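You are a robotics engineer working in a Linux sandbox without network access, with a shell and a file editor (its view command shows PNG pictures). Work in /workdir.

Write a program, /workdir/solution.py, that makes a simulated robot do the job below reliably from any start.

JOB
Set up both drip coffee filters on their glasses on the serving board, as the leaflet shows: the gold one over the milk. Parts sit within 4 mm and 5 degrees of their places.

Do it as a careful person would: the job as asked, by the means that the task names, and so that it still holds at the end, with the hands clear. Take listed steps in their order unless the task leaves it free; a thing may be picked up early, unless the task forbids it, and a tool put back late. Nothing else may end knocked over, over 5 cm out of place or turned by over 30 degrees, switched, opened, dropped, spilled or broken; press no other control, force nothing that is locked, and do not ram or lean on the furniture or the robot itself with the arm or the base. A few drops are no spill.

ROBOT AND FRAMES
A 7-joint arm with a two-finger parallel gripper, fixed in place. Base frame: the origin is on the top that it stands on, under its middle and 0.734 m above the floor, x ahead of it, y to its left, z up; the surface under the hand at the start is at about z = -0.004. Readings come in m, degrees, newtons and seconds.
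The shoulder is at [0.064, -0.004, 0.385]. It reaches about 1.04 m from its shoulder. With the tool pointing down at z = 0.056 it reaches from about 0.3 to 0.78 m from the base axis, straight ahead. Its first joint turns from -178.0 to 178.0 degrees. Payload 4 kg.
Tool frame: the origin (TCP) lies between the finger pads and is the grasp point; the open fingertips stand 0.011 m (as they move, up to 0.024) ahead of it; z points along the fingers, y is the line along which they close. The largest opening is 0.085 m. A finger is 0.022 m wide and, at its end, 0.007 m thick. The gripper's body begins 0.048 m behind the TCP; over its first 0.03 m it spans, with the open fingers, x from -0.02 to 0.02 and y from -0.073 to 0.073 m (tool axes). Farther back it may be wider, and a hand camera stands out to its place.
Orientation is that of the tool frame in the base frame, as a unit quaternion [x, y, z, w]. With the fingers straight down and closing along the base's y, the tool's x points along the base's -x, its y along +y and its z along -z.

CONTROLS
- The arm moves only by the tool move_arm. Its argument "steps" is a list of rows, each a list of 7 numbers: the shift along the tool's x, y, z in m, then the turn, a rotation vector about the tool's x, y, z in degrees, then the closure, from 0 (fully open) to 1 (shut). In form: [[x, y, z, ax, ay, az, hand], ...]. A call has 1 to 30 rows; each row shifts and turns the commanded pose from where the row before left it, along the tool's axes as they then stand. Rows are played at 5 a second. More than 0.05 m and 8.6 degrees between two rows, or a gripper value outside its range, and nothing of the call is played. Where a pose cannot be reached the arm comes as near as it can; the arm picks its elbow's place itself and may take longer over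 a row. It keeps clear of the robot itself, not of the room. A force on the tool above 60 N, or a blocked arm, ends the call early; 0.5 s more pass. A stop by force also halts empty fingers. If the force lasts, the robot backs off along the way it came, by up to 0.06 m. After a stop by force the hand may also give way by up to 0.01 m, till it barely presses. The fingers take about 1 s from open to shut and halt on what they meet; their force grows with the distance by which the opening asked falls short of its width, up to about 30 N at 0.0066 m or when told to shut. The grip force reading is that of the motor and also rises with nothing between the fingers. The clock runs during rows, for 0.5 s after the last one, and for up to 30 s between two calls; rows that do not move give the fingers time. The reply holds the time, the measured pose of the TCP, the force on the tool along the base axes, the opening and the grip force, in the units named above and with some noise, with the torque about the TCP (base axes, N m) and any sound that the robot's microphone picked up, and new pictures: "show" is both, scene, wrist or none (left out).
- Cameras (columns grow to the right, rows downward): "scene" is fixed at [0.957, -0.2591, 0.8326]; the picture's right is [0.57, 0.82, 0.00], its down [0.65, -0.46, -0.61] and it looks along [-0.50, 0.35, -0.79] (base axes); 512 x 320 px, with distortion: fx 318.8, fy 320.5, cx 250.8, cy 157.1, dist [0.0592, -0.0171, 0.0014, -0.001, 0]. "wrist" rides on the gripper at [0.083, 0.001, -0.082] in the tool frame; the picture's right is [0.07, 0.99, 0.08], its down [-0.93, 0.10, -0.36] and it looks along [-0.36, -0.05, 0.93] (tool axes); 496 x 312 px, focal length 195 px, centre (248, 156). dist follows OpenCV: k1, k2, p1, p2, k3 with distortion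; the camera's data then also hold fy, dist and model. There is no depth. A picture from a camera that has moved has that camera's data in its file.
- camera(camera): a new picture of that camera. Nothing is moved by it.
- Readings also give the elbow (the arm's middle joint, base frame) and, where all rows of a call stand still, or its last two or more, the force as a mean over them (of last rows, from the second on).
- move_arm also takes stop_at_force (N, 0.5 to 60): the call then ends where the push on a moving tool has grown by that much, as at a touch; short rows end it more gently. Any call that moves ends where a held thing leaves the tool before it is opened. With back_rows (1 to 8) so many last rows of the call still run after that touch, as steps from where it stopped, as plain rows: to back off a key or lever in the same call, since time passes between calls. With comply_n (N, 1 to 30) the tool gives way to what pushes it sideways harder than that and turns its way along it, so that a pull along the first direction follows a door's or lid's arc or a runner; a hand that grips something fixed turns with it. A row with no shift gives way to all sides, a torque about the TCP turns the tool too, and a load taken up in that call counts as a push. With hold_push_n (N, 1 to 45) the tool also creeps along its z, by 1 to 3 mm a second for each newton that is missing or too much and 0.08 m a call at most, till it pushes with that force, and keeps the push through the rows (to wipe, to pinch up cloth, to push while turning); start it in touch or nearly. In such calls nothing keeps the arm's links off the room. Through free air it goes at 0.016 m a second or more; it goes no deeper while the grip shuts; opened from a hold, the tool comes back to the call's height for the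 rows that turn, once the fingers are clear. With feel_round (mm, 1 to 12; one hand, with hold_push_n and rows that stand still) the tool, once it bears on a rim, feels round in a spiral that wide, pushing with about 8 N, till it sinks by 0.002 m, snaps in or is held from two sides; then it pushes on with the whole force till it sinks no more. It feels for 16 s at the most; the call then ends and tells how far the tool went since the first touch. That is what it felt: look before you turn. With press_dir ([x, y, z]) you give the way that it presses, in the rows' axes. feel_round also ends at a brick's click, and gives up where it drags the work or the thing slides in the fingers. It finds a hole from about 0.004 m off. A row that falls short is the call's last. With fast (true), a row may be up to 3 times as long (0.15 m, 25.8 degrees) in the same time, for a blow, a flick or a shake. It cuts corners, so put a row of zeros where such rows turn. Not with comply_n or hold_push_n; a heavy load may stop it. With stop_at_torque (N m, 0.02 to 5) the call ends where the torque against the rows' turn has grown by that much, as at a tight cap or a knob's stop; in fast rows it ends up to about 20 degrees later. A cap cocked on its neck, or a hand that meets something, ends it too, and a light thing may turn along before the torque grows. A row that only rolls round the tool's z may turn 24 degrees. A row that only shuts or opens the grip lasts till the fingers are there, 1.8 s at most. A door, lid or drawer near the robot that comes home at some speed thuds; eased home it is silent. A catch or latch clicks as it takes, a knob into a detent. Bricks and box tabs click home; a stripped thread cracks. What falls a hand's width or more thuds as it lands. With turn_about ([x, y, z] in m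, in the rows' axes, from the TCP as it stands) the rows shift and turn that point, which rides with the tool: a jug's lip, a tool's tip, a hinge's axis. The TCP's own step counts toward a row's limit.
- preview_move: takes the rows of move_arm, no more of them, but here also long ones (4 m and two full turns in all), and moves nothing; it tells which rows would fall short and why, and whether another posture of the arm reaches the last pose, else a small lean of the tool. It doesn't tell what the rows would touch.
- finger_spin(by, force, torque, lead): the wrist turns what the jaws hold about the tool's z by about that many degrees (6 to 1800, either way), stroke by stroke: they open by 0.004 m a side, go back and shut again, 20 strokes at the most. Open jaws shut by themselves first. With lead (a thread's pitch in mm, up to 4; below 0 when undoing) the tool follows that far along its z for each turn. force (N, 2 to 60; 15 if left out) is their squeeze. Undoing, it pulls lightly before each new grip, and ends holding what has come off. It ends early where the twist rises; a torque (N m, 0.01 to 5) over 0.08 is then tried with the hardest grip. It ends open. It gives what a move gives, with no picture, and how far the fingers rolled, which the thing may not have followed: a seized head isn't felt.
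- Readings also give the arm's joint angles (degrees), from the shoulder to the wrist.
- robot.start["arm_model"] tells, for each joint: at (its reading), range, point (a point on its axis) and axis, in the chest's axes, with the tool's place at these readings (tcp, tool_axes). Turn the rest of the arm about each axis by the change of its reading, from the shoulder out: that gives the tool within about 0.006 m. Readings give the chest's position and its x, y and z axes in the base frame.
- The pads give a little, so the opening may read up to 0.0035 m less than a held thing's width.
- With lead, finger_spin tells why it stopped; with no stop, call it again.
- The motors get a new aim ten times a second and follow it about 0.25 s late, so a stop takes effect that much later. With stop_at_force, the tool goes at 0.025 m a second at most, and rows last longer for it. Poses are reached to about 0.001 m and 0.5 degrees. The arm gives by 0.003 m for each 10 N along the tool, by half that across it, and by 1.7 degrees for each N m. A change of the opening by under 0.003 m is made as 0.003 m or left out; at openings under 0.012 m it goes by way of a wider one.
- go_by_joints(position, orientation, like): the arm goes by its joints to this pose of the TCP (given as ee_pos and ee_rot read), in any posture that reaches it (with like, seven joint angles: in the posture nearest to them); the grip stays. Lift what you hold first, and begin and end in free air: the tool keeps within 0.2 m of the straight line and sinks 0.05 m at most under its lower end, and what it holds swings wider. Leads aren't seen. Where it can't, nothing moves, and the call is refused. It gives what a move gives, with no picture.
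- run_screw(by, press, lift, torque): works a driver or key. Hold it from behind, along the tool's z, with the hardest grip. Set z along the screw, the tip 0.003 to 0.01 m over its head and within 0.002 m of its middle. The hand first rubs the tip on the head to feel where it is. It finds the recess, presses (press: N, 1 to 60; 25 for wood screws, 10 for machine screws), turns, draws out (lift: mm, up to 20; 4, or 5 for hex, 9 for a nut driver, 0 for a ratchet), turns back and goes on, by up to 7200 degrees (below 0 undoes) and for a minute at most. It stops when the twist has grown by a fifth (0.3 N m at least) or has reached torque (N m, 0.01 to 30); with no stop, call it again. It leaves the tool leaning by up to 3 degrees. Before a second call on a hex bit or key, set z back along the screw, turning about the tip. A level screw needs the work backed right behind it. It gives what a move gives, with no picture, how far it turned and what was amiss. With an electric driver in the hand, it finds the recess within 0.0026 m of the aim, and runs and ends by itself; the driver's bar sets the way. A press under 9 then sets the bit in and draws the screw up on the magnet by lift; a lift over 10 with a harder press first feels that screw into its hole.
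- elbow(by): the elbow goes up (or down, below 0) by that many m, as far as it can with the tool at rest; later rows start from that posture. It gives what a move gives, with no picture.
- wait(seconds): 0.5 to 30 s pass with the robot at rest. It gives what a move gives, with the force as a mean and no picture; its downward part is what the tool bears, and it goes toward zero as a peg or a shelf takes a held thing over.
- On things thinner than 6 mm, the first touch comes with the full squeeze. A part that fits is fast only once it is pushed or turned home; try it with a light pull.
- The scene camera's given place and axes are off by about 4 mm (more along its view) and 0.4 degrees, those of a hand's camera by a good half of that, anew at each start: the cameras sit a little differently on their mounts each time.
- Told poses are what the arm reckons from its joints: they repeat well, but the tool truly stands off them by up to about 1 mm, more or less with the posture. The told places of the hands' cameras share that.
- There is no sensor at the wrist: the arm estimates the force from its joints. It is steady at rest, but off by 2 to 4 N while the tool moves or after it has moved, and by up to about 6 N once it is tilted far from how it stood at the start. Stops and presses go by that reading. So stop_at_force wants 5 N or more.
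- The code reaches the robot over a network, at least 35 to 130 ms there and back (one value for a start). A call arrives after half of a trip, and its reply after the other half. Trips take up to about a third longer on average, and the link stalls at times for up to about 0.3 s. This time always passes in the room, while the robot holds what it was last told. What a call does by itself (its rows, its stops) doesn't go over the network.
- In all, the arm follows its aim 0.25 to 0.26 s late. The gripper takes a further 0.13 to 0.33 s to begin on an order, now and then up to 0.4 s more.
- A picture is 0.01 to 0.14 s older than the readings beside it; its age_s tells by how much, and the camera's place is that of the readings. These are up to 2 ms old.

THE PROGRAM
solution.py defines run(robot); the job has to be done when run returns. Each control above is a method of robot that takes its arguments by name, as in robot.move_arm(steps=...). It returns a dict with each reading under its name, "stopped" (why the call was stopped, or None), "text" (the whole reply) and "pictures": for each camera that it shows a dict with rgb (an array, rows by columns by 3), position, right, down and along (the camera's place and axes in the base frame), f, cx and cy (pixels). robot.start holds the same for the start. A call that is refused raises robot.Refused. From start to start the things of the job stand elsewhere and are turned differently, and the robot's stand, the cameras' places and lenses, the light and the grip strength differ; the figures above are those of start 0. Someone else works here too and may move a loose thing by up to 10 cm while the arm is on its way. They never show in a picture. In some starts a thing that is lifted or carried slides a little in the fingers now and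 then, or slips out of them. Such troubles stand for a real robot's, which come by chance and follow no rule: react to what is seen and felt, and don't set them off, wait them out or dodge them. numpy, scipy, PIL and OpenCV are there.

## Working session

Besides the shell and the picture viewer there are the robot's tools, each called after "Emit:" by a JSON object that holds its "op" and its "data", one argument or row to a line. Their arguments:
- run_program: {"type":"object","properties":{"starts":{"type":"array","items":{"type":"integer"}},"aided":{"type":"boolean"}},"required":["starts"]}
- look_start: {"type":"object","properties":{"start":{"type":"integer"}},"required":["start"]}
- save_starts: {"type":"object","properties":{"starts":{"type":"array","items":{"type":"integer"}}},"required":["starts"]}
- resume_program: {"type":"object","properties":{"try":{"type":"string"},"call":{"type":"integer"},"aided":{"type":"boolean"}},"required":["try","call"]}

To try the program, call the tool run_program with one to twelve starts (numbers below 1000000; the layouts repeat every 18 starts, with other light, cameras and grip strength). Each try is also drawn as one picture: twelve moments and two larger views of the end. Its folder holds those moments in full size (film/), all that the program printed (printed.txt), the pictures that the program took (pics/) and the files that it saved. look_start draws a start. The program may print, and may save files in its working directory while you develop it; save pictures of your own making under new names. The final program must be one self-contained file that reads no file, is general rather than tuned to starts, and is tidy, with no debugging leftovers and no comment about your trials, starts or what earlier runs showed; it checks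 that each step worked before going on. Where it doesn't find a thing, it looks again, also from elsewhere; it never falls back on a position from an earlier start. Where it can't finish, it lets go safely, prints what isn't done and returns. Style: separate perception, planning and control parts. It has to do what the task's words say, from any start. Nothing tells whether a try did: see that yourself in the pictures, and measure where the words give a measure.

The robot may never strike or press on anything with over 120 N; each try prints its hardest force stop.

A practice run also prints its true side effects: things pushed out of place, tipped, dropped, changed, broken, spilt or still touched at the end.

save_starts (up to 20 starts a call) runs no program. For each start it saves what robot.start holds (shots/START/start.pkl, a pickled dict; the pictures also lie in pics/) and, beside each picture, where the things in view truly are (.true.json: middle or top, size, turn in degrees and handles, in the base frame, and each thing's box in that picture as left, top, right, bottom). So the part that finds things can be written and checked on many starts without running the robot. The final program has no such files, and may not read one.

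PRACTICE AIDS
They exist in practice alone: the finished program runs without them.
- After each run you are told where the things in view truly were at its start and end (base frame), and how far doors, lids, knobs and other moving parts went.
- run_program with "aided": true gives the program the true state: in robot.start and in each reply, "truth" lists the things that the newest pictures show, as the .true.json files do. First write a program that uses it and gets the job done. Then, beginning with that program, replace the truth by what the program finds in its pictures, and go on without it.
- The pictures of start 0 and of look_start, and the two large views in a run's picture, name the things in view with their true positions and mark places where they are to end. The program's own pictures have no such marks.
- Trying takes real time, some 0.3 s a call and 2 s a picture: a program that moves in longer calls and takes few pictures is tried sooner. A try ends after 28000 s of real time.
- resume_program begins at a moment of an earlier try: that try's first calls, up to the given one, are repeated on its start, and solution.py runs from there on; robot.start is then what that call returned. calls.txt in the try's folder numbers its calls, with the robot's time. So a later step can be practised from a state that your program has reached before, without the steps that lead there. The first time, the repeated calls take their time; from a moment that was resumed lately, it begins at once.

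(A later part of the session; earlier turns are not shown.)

View /workdir/my/t.png

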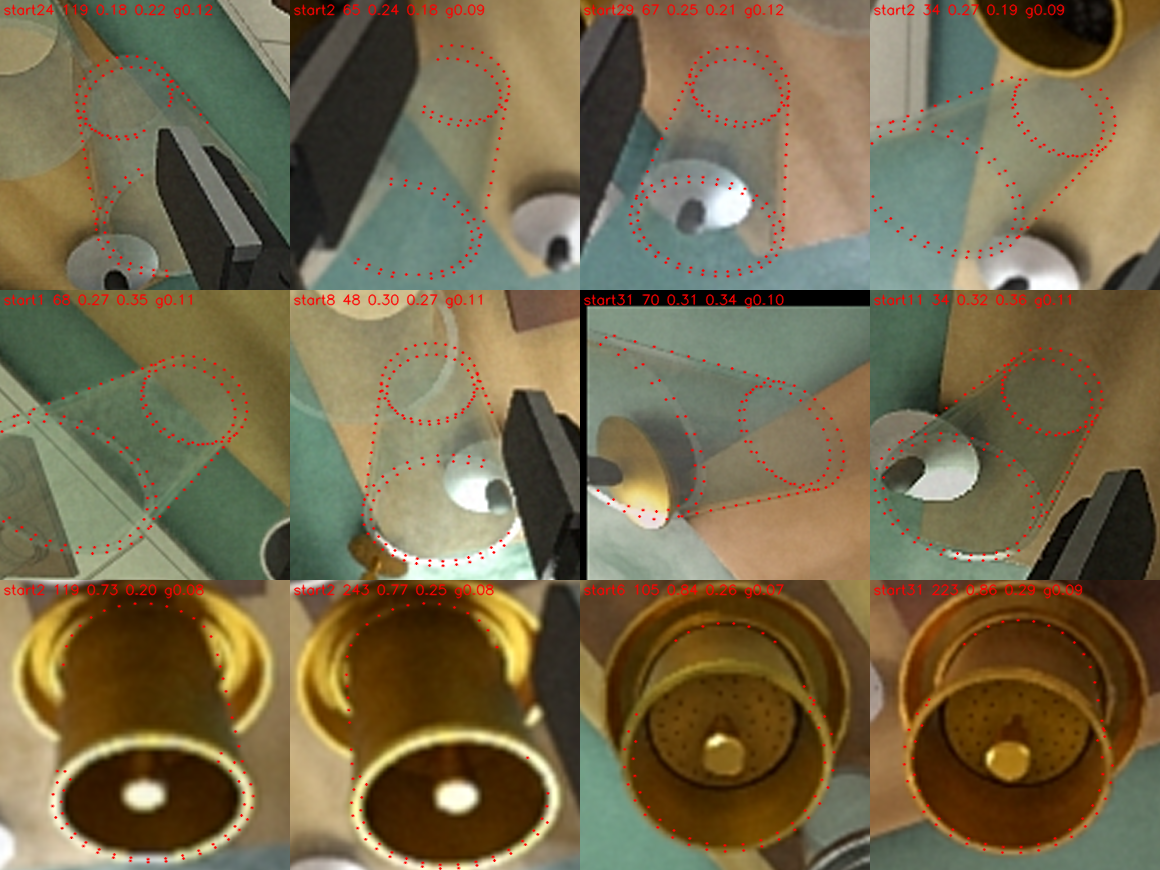

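```bash
cd /workdir/dev; ls; wc -l src/*; cat src/a_geometry.py src/b_vision.py
```

```text
aided1.py
ba.py
build.sh
common.py
ed.py
ev.py
exlib.py
geo.pkl
geo.py
geo2.py
mk.py
mkA.py
mkB.py
mock.py
mounts.pkl
mounts0.py
obs.pkl
old
ov.py
rec.py
scores.py
show.py
sino.pkl
src
t.py
t1.py
t2.py
t3.py
tdet.py
thand.py
tplan.py
trev.py
trev2.py
viz.py
  193 src/a_geometry.py
  240 src/b_vision.py
  155 src/c_search.py
  174 src/d_scene.py
  298 src/e_planning.py
  110 src/f_control.py
  268 src/g_job.py
 1438 total
"""Sets up two drip coffee filters (phin) on their glasses on the serving board.

Every part is round about one axis, so it is found and measured by laying its circles over the
edges in the hand camera's pictures. The parts are stacked in the leaflet's order: glasses, dishes,
chambers, presses, lids. Lengths are in metres and angles in radians unless a name says otherwise.
"""
import copy
from collections import Counter
from dataclasses import dataclass, field, replace

import cv2
import numpy as np
from scipy import ndimage
from scipy.spatial.transform import Rotation, Slerp

# ======================================================================================
# Geometry and shapes
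# ======================================================================================

MM = 0.001
DEG = np.pi / 180
UP = np.array([0.0, 0.0, 1.0])
norm = np.linalg.norm


def unit(v):
    return v / np.maximum(norm(v, axis=-1, keepdims=True), 1e-12)


def heading(angle):
    return np.array([np.cos(angle), np.sin(angle), 0.0])


def bearing(v):
    return np.arctan2(v[1], v[0])


def wrap(angle):
    return (angle + np.pi) % (2 * np.pi) - np.pi


def at_height(point, z):
    return np.array([point[0], point[1], z])


def grid(*ranges):
    """All combinations of the values, along the last axis."""
    return np.stack(np.meshgrid(*ranges, indexing="ij"), -1).astype(float)


def spread(reach, step):
    return step * np.arange(-round(reach / step), round(reach / step) + 1)


def angle_between(a, b):
    return np.arctan2(norm(np.cross(a, b)), a @ b)


def turn(rotvec):
    return cv2.Rodrigues(np.asarray(rotvec, float))[0]


def swing(a, b):
    """The smallest rotation that takes direction a to direction b."""
    return turn(unit(np.cross(a, b) + [1e-9, 0, 0]) * angle_between(a, b))


@dataclass(frozen=True, eq=False)
class Frame:
    """A pose: its origin p and the matrix R whose columns are its axes."""
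    p: np.ndarray
    R: np.ndarray = field(default_factory=lambda: np.eye(3))

    def __matmul__(self, other):
        return Frame(self.p + self.R @ other.p, self.R @ other.R)

    def __call__(self, points):
        return np.asarray(points) @ self.R.T + self.p

    def inverse(self):
        return Frame(-self.R.T @ self.p, self.R.T)

    def shifted(self, by):
        return Frame(self.p + by, self.R)

    def turned(self, rotation, about):
        return Frame(about + rotation @ (self.p - about), rotation @ self.R)

    @property
    def axis(self):
        return self.R[:, 2]


@dataclass(frozen=True, eq=False)
class Shape:
    """A round thing at its nominal size, in mm, with heights counted from its foot.

    circles: (radius, height, from, to), an edge that shows when the direction to the camera lies
             between these angles (degrees from the axis, positive outward). The first is the clearest.
    sides:   (radius, height, radius, height), walls whose outline shows.
    hull:    (radius, height) corners of the outer profile.
    paint:   (radius, height) of a circle on which its colour can be read.
    """
    name: str
    circles: tuple
    sides: tuple
    hull: tuple
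    paint: tuple = None


ALWAYS, ABOVE, OUTER_TOP, OUTER_FOOT = (-180, 180), (-85, 85), (-85, 175), (5, 265)
BELOW = (95, 265)
SEAT = Shape("seat", ((27.7, 9.3, *ABOVE), (33.9, 9.3, *ABOVE), (27.7, 0, -85, -10), (33.9, 0, 10, 85)),
             (), ((34, 0), (34, 9.3)))
GLASS = Shape("glass",
              ((30.3, 81.7, *ALWAYS), (27.3, 81.7, *ALWAYS), (22.4, 9.4, *ALWAYS), (25.3, 3.5, *ALWAYS)),
              ((25.1, 4, 30.2, 81.7),), ((24, 0), (30.3, 81.7)))
MILK = replace(GLASS, circles=((23.2, 25.3, *ABOVE),), sides=())
MILK_GLASS = replace(GLASS, circles=MILK.circles + GLASS.circles[:2])
DISH = Shape("dish",
             ((41.9, 16.8, *OUTER_TOP), (40, 16.8, *ABOVE), (30.4, 12.8, -60, 60), (28.5, 12.8, -60, 60),
              (38.5, 5.4, 20, 265), (23.5, 0, *BELOW)),
             (), ((23.5, 0), (39, 5.5), (41.8, 17)), (15, 8.5))
CHAMBER = Shape("chamber", ((25.4, 55.7, *ABOVE), (27.9, 55.1, *OUTER_TOP), (25.4, 0.8, *OUTER_FOOT)),
                ((25.6, 2, 26.8, 48),), ((25.5, 0), (28, 55.8)), (26.6, 55.8))
PRESS = Shape("press", ((22, 2.8, *OUTER_TOP), (21.7, 0, *OUTER_FOOT), (5.4, 28.3, *OUTER_TOP)),
              ((5.5, 14, 5.5, 28),), ((22, 0), (22, 3), (5.5, 28.6)), (15, 3))
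LID = Shape("lid", ((29.4, 7.7, *OUTER_TOP), (29.3, 6.2, *OUTER_FOOT), (7.1, 27, -85, 0), (5.8, 14.6, 30, 80),
                    (22, 0, 60, 265)),
            ((7, 17, 7.2, 27),), ((22, 0), (29.4, 6.3), (29.4, 8), (7.4, 27.6)), (20, 11.5))


@dataclass(eq=False)
class Part:
    """A shape at a pose (origin in the middle of its foot) and a size."""
    shape: Shape
    pose: Frame
    scale: float = 1.0

    def moved(self, pose):
        return replace(self, pose=pose)

    def size(self, nominal_mm):
        return np.asarray(nominal_mm) * MM * self.scale

    def point(self, height_mm):
        return self.pose.p + self.size(height_mm) * self.pose.axis

    def ring(self, radius_mm, height_mm, count=16):
        angles = np.linspace(0, 2 * np.pi, count, endpoint=False)
        return self.pose(self.size(np.c_[radius_mm * np.cos(angles), radius_mm * np.sin(angles),
                                         np.full(count, height_mm)]))

    @property
    def hull(self):
        return np.vstack([self.ring(*corner) for corner in self.shape.hull])

    @property
    def radius(self):
        return self.size(max(radius for radius, _ in self.shape.hull))

    @property
    def middle(self):
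        return self.point(self.shape.hull[-1][1] / 2)

    @property
    def top(self):
        return self.point(self.shape.hull[-1][1])

    @property
    def tilt(self):
        return angle_between(self.pose.axis, UP)


FULL_OPENING, FINGER_WIDTH = 0.085, 0.022


def fingertip(opening):
    """How far the fingertips stand ahead of the TCP; they swing on links as the jaws open."""
    return -0.0331 + np.sqrt(0.05715 ** 2 - (opening / 2 - 0.0062) ** 2)


def hand_blocks(opening):
    """The fingers and the gripper's body as convex blocks of eight corners each, in the tool frame."""
    tip, half = fingertip(opening), opening / 2
    finger = [(tip, 0.011, half, half + 0.007), (tip - 0.037, 0.011, half, half + 0.014),
              (tip - 0.040, 0.0135, half, half + 0.020), (tip - 0.058, 0.0195, half - 0.004, half + 0.034),
              (-0.070, 0.0195, 0.012, 0.066)]
    body = [(-0.050, 0.020, 0.0, 0.020), (-0.075, 0.037, 0.0, 0.042)]
    return np.array([[[front * x, side * y, z] for z, x, *ys in pair for front in (-1, 1) for y in ys]
                     for side in (-1, 1) for cuts in (finger, body) for pair in zip(cuts, cuts[1:])])


# ======================================================================================
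# Perception
# ======================================================================================

def tool_pose(reply):
    return Frame(np.array(reply["ee_pos"], float), Rotation.from_quat(reply["ee_rot"]).as_matrix())


def sample(image, u, v):
    """Bilinear values of an image at pixel places given as 2-D arrays; zero outside it."""
    return cv2.remap(image, np.asarray(u, np.float32), np.asarray(v, np.float32), cv2.INTER_LINEAR)


class Mount:
    """How the hand camera truly sits, relative to where the robot says it does."""

    def __init__(self):
        self.error = np.zeros(6)

    @property
    def frame(self):
        return Frame(self.error[:3], turn(self.error[3:]))


class View:
    """One picture of the hand camera, with its edges."""

    def __init__(self, reply, mount):
        picture = reply["pictures"]["wrist"]
        axes = Rotation.from_matrix(np.column_stack([picture[k] for k in ("right", "down", "along")]))
        self.told = Frame(np.array(picture["position"], float), axes.as_matrix())
        self.mount, self.tool = mount, tool_pose(reply)
        self.f, self.cx, self.cy = picture["f"], picture["cx"] - 0.5, picture["cy"] - 0.5
        self.rgb = np.asarray(picture["rgb"], np.float32)
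        self.free = self._clear_of(self.tool(hand_blocks(reply["gripper_width"])))
        self.tone = cv2.GaussianBlur(np.sqrt(self.rgb + 4), (0, 0), 0.6)
        gx, gy = (cv2.Scharr(self.tone, -1, *order, scale=1 / 32) for order in ((1, 0), (0, 1)))
        xx, yy, xy = (gx * gx).sum(2), (gy * gy).sum(2), (gx * gy).sum(2)
        self.grain = float(np.sqrt(np.percentile((xx + yy)[self.free > 0], 35))) + 1e-3
        weight = self.free / (xx + yy + (2.5 * self.grain) ** 2)
        self.edges = np.dstack([(xx - yy) * weight, 2 * xy * weight, self.free])
        self.soft_edges = cv2.GaussianBlur(self.edges, (0, 0), 1.2)

    @property
    def camera(self):
        return self.told @ self.mount.frame

    def _clear_of(self, bodies):
        """A mask of the picture outside some convex bodies, each given by its corners."""
        clear = np.ones(self.rgb.shape[:2], np.uint8)
        for body in bodies:
            local = self.camera.inverse()(body)
            if local[:, 2].max() > 0:
                corners = np.stack(self.pixels(local), -1).clip(-20000, 20000)
                cv2.fillConvexPoly(clear, cv2.convexHull(corners.astype(np.int32)), 0)
        return cv2.erode(clear, np.ones((7, 7)), borderValue=0).astype(np.float32)

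    def _masked(self, mask):
        view = copy.copy(self)
        view.free = self.free * mask
        view.edges, view.soft_edges = self.edges * mask[..., None], self.soft_edges * mask[..., None]
        return view

    def without(self, parts):
        """This view with the parts blanked out."""
        return self._masked(self._clear_of([part.hull for part in parts]))

    def through(self, ring):
        """This view with all blanked out but what shows through a ring of points."""
        return self._masked(1 - self._clear_of([ring]))

    def distance(self, part):
        return norm(part.middle - self.told.p)

    def pixels(self, local):
        depth = np.maximum(local[..., 2], 1e-3)
        return self.cx + self.f * local[..., 0] / depth, self.cy + self.f * local[..., 1] / depth

    def project(self, points):
        return self.pixels(self.camera.inverse()(points))

    def colours(self, points):
        """The colours at a 2-D array of points, and whether each is in plain view."""
        u, v = self.project(points)
        return sample(self.rgb, u, v), sample(self.free, u, v) > 0.99


def outline(shape, scale, feet, axes, view, density=1.0):
    """Points on the edges of a shape at many poses, as one view would see them.

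    Gives arrays over (pose, point): the points in the camera's frame, the edges' normals in the
    picture, and whether the shape turns that point to the camera.
    """
    camera = view.camera
    feet = camera.inverse()(feet).astype(np.float32)
    axes = (np.broadcast_to(axes, feet.shape) @ camera.R).astype(np.float32)
    eye_height = -(feet * axes).sum(1, keepdims=True)
    toward = -feet - eye_height * axes
    eye_reach = norm(toward, axis=1, keepdims=True) + 1e-9
    basis = np.stack([toward / eye_reach, np.cross(axes, toward / eye_reach), axes], 1)
    size, pieces = float(MM * scale), []
    for radius, height, low, high in shape.circles:
        angle = np.linspace(0, 2 * np.pi, int(density * (14 + radius)), endpoint=False, dtype=np.float32)
        sight = np.degrees(np.arctan2(eye_reach * np.cos(angle) - radius * size, eye_height - height * size))
        points = np.stack([radius * np.cos(angle), radius * np.sin(angle), height + 0 * angle], -1) * size
        along = np.stack([-np.sin(angle), np.cos(angle), 0 * angle], -1)
        pieces.append((points @ basis, along @ basis, (sight - low) % 360 <= high - low))
    for r0, h0, r1, h1 in shape.sides:
        share = np.linspace(0.05, 0.95, int(density * (3 + (h1 - h0) / 6)) + 1, dtype=np.float32)
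        radius, height = (r0 + share * (r1 - r0)) * size, (h0 + share * (h1 - h0)) * size
        slope = (r1 - r0) / (h1 - h0)
        cos = np.clip((r0 * size + slope * (eye_height - h0 * size)) / eye_reach, -1, 1) + 0 * share
        for sin in (np.sqrt(1 - cos ** 2), -np.sqrt(1 - cos ** 2)):
            points = np.stack([radius * cos, radius * sin, height + 0 * cos], -1)
            along = np.stack([slope * cos, slope * sin, 1 + 0 * cos], -1)
            pieces.append((points @ basis, along @ basis, abs(cos) < 0.9))
    points, along, facing = (np.concatenate(arrays, 1) for arrays in zip(*pieces))
    points = points + feet[:, None]
    nx = along[..., 1] * points[..., 2] - points[..., 1] * along[..., 2]
    ny = points[..., 0] * along[..., 2] - along[..., 0] * points[..., 2]
    length = np.sqrt(nx * nx + ny * ny) + 1e-12
    return points, (nx / length, ny / length), facing & (points[..., 2] > 0.02)


SIGHT = 0.42


def edge_scores(shape, scale, feet, axes, views, coarse=False):
    """For each pose, how well the pictures' edges follow the shape's: about 0 for not at all, 1 at best."""
    agree, seen = np.zeros(len(feet)), np.zeros(len(feet))
    density = 0.4 if coarse else 1.0
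    axes = np.broadcast_to(axes, feet.shape)
    for view in views:
        u, v = view.project(feet)
        near = np.flatnonzero((abs(u - view.cx) < 1.2 * view.cx) & (abs(v - view.cy) < 1.2 * view.cy)
                              & (norm(feet - view.told.p, axis=1) < SIGHT))
        for first in range(0, len(near), 2000):
            batch = near[first:first + 2000]
            points, (nx, ny), facing = outline(shape, scale, feet[batch], axes[batch], view, density)
            edges = sample(view.soft_edges if coarse else view.edges, *view.pixels(points))
            agree[batch] += ((edges[..., 0] * (nx * nx - ny * ny) + edges[..., 1] * 2 * nx * ny) * facing).sum(1)
            seen[batch] += (edges[..., 2] * facing).sum(1)
    return agree / np.maximum(seen, density * 30 * np.sqrt(max(len(views), 1)))


def agreement(part, views):
    return edge_scores(part.shape, part.scale, part.pose.p[None], part.pose.axis, views)[0]


def share_in_view(part, view):
    points, _, facing = outline(part.shape, part.scale, part.pose.p[None], part.pose.axis, view)
    return (sample(view.free, *view.pixels(points)) * facing).sum() / max(facing.sum(), 1)


def cross_sections(part, view, steps):
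    """Cuts across the part's outline where it is in plain view, at these steps in pixels.

    Gives the outline's points in the camera's frame, its normals in the picture, and the steepness
    of the picture at each step but the first and the last.
    """
    points, (nx, ny), facing = outline(part.shape, part.scale, part.pose.p[None], part.pose.axis, view, 1.5)
    points, nx, ny = points[0], nx.T, ny.T
    u, v = view.pixels(points[:, None])
    us, vs = u + nx * steps, v + ny * steps
    tone = sum(sample(view.tone, us - k * ny, vs + k * nx) for k in (-1.2, 0, 1.2)) / 3
    slope = norm(tone[:, 2:] - tone[:, :-2], axis=2) * (sample(view.free, us, vs)[:, 1:-1] > 0.5)
    keep = facing[0] & (sample(view.free, u, v)[:, 0] > 0.99)
    return points[keep], np.c_[nx, ny][keep], slope[keep]


def support(part, views):
    """The share of the part's outline that lies right on an edge of its own direction, however faint.
    It comes out lower where little of the part was seen."""
    hits, seen = 0.0, 60
    for view in views:
        points, normals, slope = cross_sections(part, view, spread(1.5, 0.5))
        if len(points):
            edges = sample(view.edges, *view.pixels(points[None]))[0]
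            aligned = np.cos(np.arctan2(edges[:, 1], edges[:, 0]) - 2 * bearing(normals.T)).clip(0) ** 6
            hits += aligned @ (slope[:, 1:4].max(1) > slope[:, [0, 4]].max(1))
            seen += len(points)
    return hits / seen


def edge_offsets(part, view, reach):
    """Looks across the part's outline for the nearest clear edge, about `reach` pixels to either side.

    Gives the outline's points, the pixels by which each moves across its edge for a metre's shift,
    the offsets found and their weights.
    """
    steps = spread(2 * reach + 1.5, 0.5)
    points, normals, slope = cross_sections(part, view, steps)
    left, mid, right = slope[:, :-2], slope[:, 1:-1], slope[:, 2:]
    clarity = mid ** 2 / (mid ** 2 + (2.5 * view.grain) ** 2) * ((mid >= left) & (mid > right) & (left * right > 0))
    best = np.arange(len(mid)), (clarity * mid ** 0.25 * np.exp(-0.5 * (steps[2:-2] / reach) ** 2)).argmax(1)
    between = 0.25 * (right - left)[best] / np.maximum((2 * mid - left - right)[best], 1e-6)
    depth, camera = points[:, 2:], view.camera
    gain = np.c_[normals, -(normals * points[:, :2] / depth).sum(1)] * view.f / depth
    return camera(points), gain @ camera.R.T, steps[2:-2][best[1]] + between.clip(-0.25, 0.25), clarity[best]


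LOOSE = (0.02, 0.02, 0.02, 0.3, 0.3, 0.3)
LEVEL = (0.02, 0.02, 0.02, 1e-4, 1e-4, 1e-4)
RESTING = (0.02, 0.02, 1e-4, 1e-4, 1e-4, 1e-4)
NARROWING = (3, 3, 2, 2, 1.5, 1.5, 1, 1, 0.8, 0.8)


def fit(parts, views, slack=LOOSE, about=None, reaches=NARROWING, calibrate=False):
    """Moves the parts until their outlines lie on the pictures' edges, and returns them.

    slack tells how far each may be expected to shift along and turn about the axes of the frame
    `about`, or else the base's axes at its foot. With calibrate, their common size and the camera's
    mount are adjusted as well.
    """
    mount, count = views[0].mount, 6 * len(parts)
    prior = np.diag(np.r_[np.tile(slack, len(parts)), 0.05, 0.0015, 0.0015, [0.003] * 4] ** -2)
    change = np.r_[np.zeros(count + 1), mount.error]
    frames = [about or Frame(part.pose.p) for part in parts]
    active = count + 7 * calibrate
    for reach in reaches:
        normal, pull = prior.copy(), -prior @ change
        for index, (part, frame) in enumerate(zip(parts, frames)):
            columns = np.r_[6 * index:6 * index + 6, count:count + 7]
            for view in views:
                points, gain, offset, weight = edge_offsets(part, view, reach)
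                camera = view.camera
                rows = np.column_stack([gain @ frame.R, np.cross(points - frame.p, gain) @ frame.R,
                                        ((points - part.pose.p) * gain).sum(1), -gain @ camera.R,
                                        -np.cross(points - camera.p, gain) @ camera.R])
                weighted = rows.T * weight / (1 + (offset / (0.6 * reach)) ** 2)
                normal[np.ix_(columns, columns)] += weighted @ rows
                pull[columns] += weighted @ offset
        step = np.zeros(count + 7)
        step[:active] = np.linalg.solve(normal[:active, :active], pull[:active])
        change += step
        mount.error = mount.error + step[-6:]
        parts = [Part(part.shape, part.pose.turned(turn(frame.R @ move[3:]), frame.p).shifted(frame.R @ move[:3]),
                      part.scale * (1 + step[count]))
                 for part, frame, move in zip(parts, frames, step[:count].reshape(-1, 6))]
    return parts
```

```bash
cd /workdir/dev; cat src/c_search.py src/d_scene.py
```

```text
CELL = 0.005
WORK_BOARD_SIZE, SERVING_BOARD_SIZE, BOARD_THICKNESS = (0.585, 0.255), (0.229, 0.11), 0.0115


@dataclass(frozen=True, eq=False)
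class Board:
    """A level board: the frame in the middle of its top, x along it, and its half length and width."""
    frame: Frame
    half: np.ndarray

    @property
    def corners(self):
        return self.frame(grid((-1, 1), (-1, 1), 0).reshape(4, 3) * np.r_[self.half, 0])

    def outside(self, points):
        """How far the points lie beyond its edges; below zero within them."""
        return (abs(self.frame.inverse()(points)[..., :2]) - self.half).max(-1)


def top_view(views, points):
    """The logarithm of the colour at a 2-D array of points, from the nearest views; NaN where unseen."""
    total, weights = 0.0, 0.0
    for view in views:
        colours, seen = view.colours(points)
        weight = (seen / norm(points - view.told.p, axis=-1) ** 6)[..., None]
        total, weights = total + weight * np.log(colours + 8), weights + weight
    return (total / np.where(weights > 0, weights, np.nan)).astype(np.float32)


def find_board(views, centre, reach, tint, size):
    """The rectangle of about that size that stands out in the tint on all four sides, or None."""
    plane = grid(spread(reach, CELL), spread(reach, CELL), 0)[:, :, 0]
    image = ndimage.gaussian_filter(top_view(views, centre + plane) @ tint, 0.8, radius=1)
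    slope = np.nan_to_num(np.dstack(np.gradient(image)))
    slope = (slope / (norm(slope, axis=2, keepdims=True) + 0.1)).astype(np.float32)
    halves = [np.arange(round(0.44 * length / CELL), round(0.56 * length / CELL) + 1) for length in size]
    best, board = 0.3, None
    for yaw in np.arange(0, 180, 2) * DEG:
        axes = turn(yaw * UP)
        cells = plane @ axes.T / CELL + len(plane) // 2
        turned, sides = sample(slope, cells[..., 1], cells[..., 0]) @ axes[:2, :2].astype(np.float32), []
        for axis in (0, 1):
            lines = ndimage.uniform_filter1d(turned[..., axis], int(0.85 * size[1 - axis] / CELL), 1 - axis)
            sides += [np.array([np.roll(sign * lines, sign * half, axis) for half in halves[axis]]) for sign in (1, -1)]
        score = np.prod([side.max(0).clip(0) for side in sides], 0) ** 0.25
        i, j = np.unravel_index(score.argmax(), score.shape)
        if score[i, j] > best:
            ends = CELL * np.array([[half[side[:, i, j].argmax()] for side in pair]
                                    for half, pair in zip(halves, (sides[:2], sides[2:]))])
            middle = plane[i, j] + np.r_[ends @ [-0.5, 0.5], 0]
            best, board = score[i, j], Board(Frame(centre + axes @ middle, axes), ends.mean(1))
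    return board


def find_work_board(views, centre):
    return find_board(views, at_height(centre, 0.007), 0.7, (1, -0.3, -0.7), WORK_BOARD_SIZE)


def find_serving_board(views, work_board):
    return find_board(views, work_board.frame.p + 0.009 * UP, 0.35, (0.5, -1.2, -0.3), SERVING_BOARD_SIZE)


LEAFLET_WIDTH, LEAFLET_LENGTH, LEAFLET_LEAN = 0.42, 0.3, 28 * DEG


def find_leaflet(views, board):
    """The frame in the middle of the leaflet's lower edge, x to the reader's right, or None."""
    strip = grid(spread(LEAFLET_WIDTH / 2 + 0.04, CELL), spread(0.015, CELL))
    paper = (np.sign(strip[..., 1]) + 1) / 2 * (abs(strip[..., 0]) < LEAFLET_WIDTH / 2)
    pattern = ((paper - paper.mean()) / (paper.var() * paper.size)).astype(np.float32)
    behind = grid(spread(0.4, CELL), board.half[1] + np.arange(-0.01, 0.16, CELL), -BOARD_THICKNESS)[:, :, 0]
    best, leaflet = 0.15, None
    for yaw in grid((0, 180), spread(12, 1)).sum(-1).ravel() * DEG:
        frame = board.frame.turned(turn(yaw * UP), board.frame.p)
        red = top_view(views, frame(behind))[..., 0]
        if np.isnan(red).mean() < 0.5:
            contrast = cv2.matchTemplate(np.nan_to_num(red, nan=np.nanmean(red)), pattern, cv2.TM_CCORR)
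            i, j = np.unravel_index(contrast.argmax(), contrast.shape) + np.array(paper.shape) // 2
            if contrast.max() > best:
                best, leaflet = contrast.max(), Frame(frame(behind[i, j]), frame.R)
    return leaflet


def tilted_axes(tilts):
    """Directions at these angles (degrees) from the upright, about 12 degrees apart."""
    return np.array([np.cos(tilt) * UP + np.sin(tilt) * heading(angle) for tilt in np.radians(tilts)
                     for angle in np.linspace(0, 2 * np.pi, 1 + int(30 * np.sin(tilt)), endpoint=False)])


def best_pose(part, views, shifts, axes):
    """The part at the one of these shifts of its middle and these axes that suits the pictures best."""
    feet = (part.middle + shifts.reshape(-1, 1, 3) - norm(part.middle - part.pose.p) * axes).reshape(-1, 3)
    axes = np.tile(axes, (len(feet) // len(axes), 1))
    best = edge_scores(part.shape, part.scale, feet, axes, views, coarse=True).argmax()
    return part.moved(Frame(feet[best], swing(UP, axes[best])))


def measure(part, views, floors):
    """A part's pose near its supposed one: level on one of the floor heights, unless it is clearly not."""
    def fitted(guesses, slack):
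        return max((fit([guess], views, slack)[0] for guess in guesses), key=lambda found: agreement(found, views))

    near = spread(0.006, 0.003)
    level = [best_pose(part.moved(Frame(at_height(part.middle, z))), views, grid(near, near, 0), UP[None])
             for z in floors]
    level = fitted(level, RESTING)
    leaning = best_pose(part, views, grid(near, near, near), np.vstack([part.pose.axis, tilted_axes((0, 11, 22))]))
    leaning = fitted([leaning, level], LOOSE)
    off = leaning.tilt > 2.5 * DEG or abs(leaning.middle[2] - level.middle[2]) > 2.5 * MM
    return leaning if off and agreement(leaning, views) > 1.04 * agreement(level, views) else level


def measure_held(part, view):
    """A held part's pose: as supposed, unless it has clearly slid or swung between the pads.

    A dish hangs by its wall, so it can also tip about the pinch.
    """
    pads = Frame(view.tool([0, 0, 0.02]), view.tool.R)
    held = pads.inverse() @ part.pose
    tips, tipping = (spread(8 * DEG, DEG), 0.01) if part.shape is DISH else (0, 0.003)
    slides, results = 0.006 + spread(0.018, 0.001), []
    for doubt, swinging, moves in ((0, 0.003, grid(0, 0, 0, tips, 0, 0)),
                                   (0.08, 0.005, grid(0, 0, slides, tips, 0, 0)),
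                                   (0.16, 0.05, grid(spread(0.009, 0.0015), 0, slides, 0, spread(0.5, 0.05), 0))):
        moves = moves.reshape(-1, 6)
        turns = Rotation.from_rotvec(moves[:, 3:])
        feet, axes = pads(turns.apply(held.p) + moves[:, :3]), turns.apply(held.axis) @ pads.R.T
        best = edge_scores(part.shape, part.scale, feet, axes, [view]).argmax()
        found, = fit([part.moved(Frame(feet[best], swing(UP, axes[best])))], [view],
                     (0.0005, 0.0002, 0.0002, tipping, swinging, 1e-4), pads, NARROWING[4:])
        results.append((agreement(found, [view]) - doubt, found))
    return max(results, key=lambda result: result[0])[1]


def candidates(shape, scale, views, spots, vacant, floors, count=8):
    """The likeliest poses of a shape over the vacant ones of a 2-D array of spots."""
    feet = np.array([spots * [1, 1, 0] + z * UP for z in floors])
    rims = replace(shape, circles=shape.circles[:2], sides=())
    scores = edge_scores(rims, scale, feet.reshape(-1, 3), UP, views, coarse=True).reshape(feet.shape[:3])
    peaks = (scores == ndimage.maximum_filter(scores, (2 * len(floors), 11, 11))) & (scores > 0) & vacant
    return [Part(shape, Frame(foot), scale) for foot in feet[peaks][np.argsort(-scores[peaks])[:count]]]


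GOLD, SILVER = "gold", "silver"


def set_of(part, views):
    """Whether the part belongs to the gold filter or the silver one; the milk goes with the gold."""
    if part.shape.paint is None:
        return GOLD if agreement(replace(part, shape=MILK), views) > 0.35 else SILVER
    readings = [view.colours(part.ring(*part.shape.paint)[None]) for view in views if view.distance(part) < SIGHT]
    warmth = [np.log((red + 4) / (blue + 4)) for colours, seen in readings for red, _, blue in colours[seen]]
    return GOLD if warmth and np.median(warmth) > 0.52 else SILVER


STACK = {shape.name: shape for shape in (SEAT, GLASS, DISH, CHAMBER, PRESS, LID)}
KEYS = [(metal, name) for name in STACK for metal in (GOLD, SILVER)]
RESTS_ON = {"glass": ("seat", -0.2), "dish": ("glass", 75.8), "chamber": ("dish", 7.9),
            "press": ("chamber", 24), "lid": ("chamber", 49.9)}
SEAT_SPACING, SLAB_THICKNESS = 111, 9.2
CHAMBER_MOUTH = (22, 55.7)


def shape_of(key):
    return MILK_GLASS if key == (GOLD, "glass") else STACK[key[1]]


def base_of(key):
    return key[0], RESTS_ON[key[1]][0]


def is_there(part, views, surely=False):
    """Whether the pictures bear out a part that was known, or, with surely, prove one that wasn't."""
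    least = 0.25 if part.shape.name == "glass" else 0.33 if part.shape is PRESS else 0.45
    return support(part, views) > least * (1.3 if surely else 1)


class Scene:
    """What is known of the work place. Parts go by keys such as ("gold", "dish"), in the leaflet's order."""

    def __init__(self, work_board, serving_board, leaflet):
        self.work_board, self.serving_board, self.leaflet = work_board, serving_board, leaflet
        self.scale, self.level = 2 * serving_board.half[0] / SERVING_BOARD_SIZE[0], work_board.frame.p[2]
        self.parts = {}

    @property
    def floors(self):
        """The heights of the table, the work board and the serving board."""
        return self.level + np.array([-BOARD_THICKNESS, 0, SLAB_THICKNESS * MM * self.scale])

    def floors_at(self, point):
        """The heights on which something near that point could lie level."""
        work, serving = self.work_board.outside(point), self.serving_board.outside(point)
        return self.floors[[work > -0.02, work < 0.03, serving < 0.03]]

    def spots(self, margin, step=0.004):
        """A 2-D array of points over the work board and a margin around it."""
        spots = self.work_board.frame(grid(*(spread(half + margin, step) for half in self.work_board.half), 0)[:, :, 0])
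        return spots * [1, 1, 0] + self.level * UP

    def room(self, points):
        """The level distance from the points to the nearest part."""
        return np.min([norm((points - part.middle)[..., :2], axis=-1) - part.radius
                       for part in self.parts.values() if part.shape is not SEAT], 0, initial=1.0)

    def missing(self):
        return [key for key in KEYS if key not in self.parts]

    def place_of(self, key):
        """Where the part's foot belongs, or None while what it rests on isn't in place."""
        if not self.in_place(base_of(key)):
            return None
        return self.parts[base_of(key)].point(RESTS_ON[key[1]][1])

    def in_place(self, key):
        part = self.parts.get(key)
        if part is None or part.shape is SEAT:
            return part is not None
        place = self.place_of(key)
        return (place is not None and norm((part.pose.p - place)[:2]) < 3.5 * MM
                and abs(part.pose.p[2] - place[2]) < 2.5 * MM and part.tilt < 4 * DEG)

    def undone(self):
        return [key for key in KEYS if key[1] in RESTS_ON and not self.in_place(key)]

    def chamber_around(self, part):
        return next((other for other in self.parts.values() if part.shape is PRESS and other.shape is CHAMBER
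                     and norm(other.middle - part.middle) < 0.025), None)

    def stack_at(self, point, reach=0.02):
        """The parts whose middles lie over or under a point."""
        return [part for part in self.parts.values() if norm((part.middle - point)[:2]) < reach]

    def cover_of(self, part):
        """The key of the topmost part that lies on this one, or None."""
        above = [key for key, other in self.parts.items() if other.shape is not SEAT and other is not part
                 and other.middle[2] > part.top[2] - 2 * MM and other.pose.p[2] > part.middle[2] - 5 * MM
                 and norm((other.middle - part.middle)[:2]) < 0.7 * (part.radius + other.radius)]
        return max(above, key=lambda key: self.parts[key].top[2], default=None)

    def views_of(self, part, views):
        """The views that are near the part, with what stands in front of it blanked out."""
        views, chamber = [view for view in views if view.distance(part) < SIGHT], self.chamber_around(part)
        if chamber is not None:
            return [view.through(chamber.ring(*CHAMBER_MOUTH)) for view in views]
        others = [other for other in self.parts.values() if other is not part and other.shape.paint]
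        return [view.without([other for other in others if view.distance(other) < view.distance(part)])
                for view in views]

    def gauge(self, views):
        """Takes the parts' size and the work board's height from the parts that are plainest to see."""
        heights = self.level + spread(0.018, 0.006)
        parts = [part for shape, count in ((CHAMBER, 2), (LID, 1))
                 for part in candidates(shape, self.scale, views, self.spots(0), True, heights, count)]
        parts = fit(parts, views, LEVEL, calibrate=True)
        self.scale, self.level = parts[0].scale, np.median([part.pose.p[2] for part in parts])

    def calibrate(self, views, felt_level):
        """Adjusts the camera's mount and the parts' size until all views agree with the board's height as felt."""
        rise, self.level = felt_level - self.level, felt_level
        views[0].mount.error[:3] += rise * UP @ views[0].told.R
        standing = [part.moved(Frame(at_height(part.middle, felt_level))) for part in self.parts.values()
                    if part.tilt < 3 * DEG and abs(part.pose.p[2] + rise - felt_level) < 4 * MM]
        self.scale = fit(standing, views, RESTING, calibrate=True)[0].scale
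        self.parts.clear()
        self.search(views)

    def find_seats(self, views):
        """Measures the serving board's two rings. The leaflet puts the gold filter on the reader's left."""
        board, around = find_serving_board(views, self.work_board), spread(0.016, 0.002)
        if board is None:
            return
        along = board.frame.R[:, 0]
        step = along * np.sign(along @ self.leaflet.R[:, 0]) * SEAT_SPACING * MM * self.scale
        rings = [Part(SEAT, Frame(at_height(board.frame.p + side * step, self.floors[2])), self.scale)
                 for side in (-0.5, 0.5)]
        left, right = fit([best_pose(ring, views, grid(around, around, 0), UP[None]) for ring in rings], views, RESTING)
        if is_there(left, views) and is_there(right, views) and abs(norm(right.middle - left.middle) - norm(step)) < 3 * MM:
            self.serving_board, self.parts[GOLD, "seat"], self.parts[SILVER, "seat"] = board, left, right

    def search(self, views, margin=0.1):
        """Looks for the missing parts at their places, then on and around the work board, the plainest first."""
        if any(name == "seat" for _, name in self.missing()):
            self.find_seats(views)
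        spots = self.spots(margin)
        for shape in (CHAMBER, DISH, LID, MILK_GLASS, PRESS, GLASS):
            if shape in map(shape_of, self.missing()):
                vacant = self.room(spots) > 0.012
                self.admit(candidates(shape, self.scale, views, spots, vacant, self.floors[:2]), views)
        for key in self.undone():
            if key not in self.parts and self.place_of(key) is not None:
                self.parts[key] = Part(shape_of(key), Frame(self.place_of(key)), self.scale)
                self.measure(key, views)

    def admit(self, guesses, views):
        """Takes the best of some guesses for the missing parts that they match."""
        found = []
        for guess in guesses:
            seen = self.views_of(guess, views)
            part = measure(guess, seen, self.floors_at(guess.middle))
            found.append((support(part, seen) - 0.2 * part.tilt, part, seen))
        for _, part, seen in sorted(found, key=lambda entry: -entry[0]):
            key = set_of(part, seen), part.shape.name
            if key not in self.parts and shape_of(key) is part.shape and self.room(part.middle) > 0.012:
                if is_there(part, seen):
                    self.parts[key] = part

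    def measure(self, key, views):
        """Measures a part anew, or forgets it if it isn't near where it was."""
        part, seen = self.parts[key], self.views_of(self.parts[key], views)
        del self.parts[key]
        place = self.place_of(key) if key[1] in RESTS_ON else None
        near_place = place is not None and norm(part.pose.p - place) < 0.02
        if seen:
            part = measure(part, seen, place[2:] if near_place else self.floors_at(part.middle))
            if is_there(part, seen, surely=True) and (part.shape is SEAT or set_of(part, seen) == key[0]):
                self.parts[key] = part

    def review(self, views):
        """Measures anew each part that the views should show but don't, from the top of the stacks down."""
        for key in reversed(KEYS):
            part = self.parts.get(key)
            if part is not None and not self.cover_of(part) and not self.chamber_around(part):
                near = [view for view in views if view.distance(part) < 0.8 * SIGHT]
                seen = [view for view in self.views_of(part, near) if share_in_view(part, view) > 0.6]
                if seen and not is_there(part, seen):
                    self.measure(key, seen)
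```

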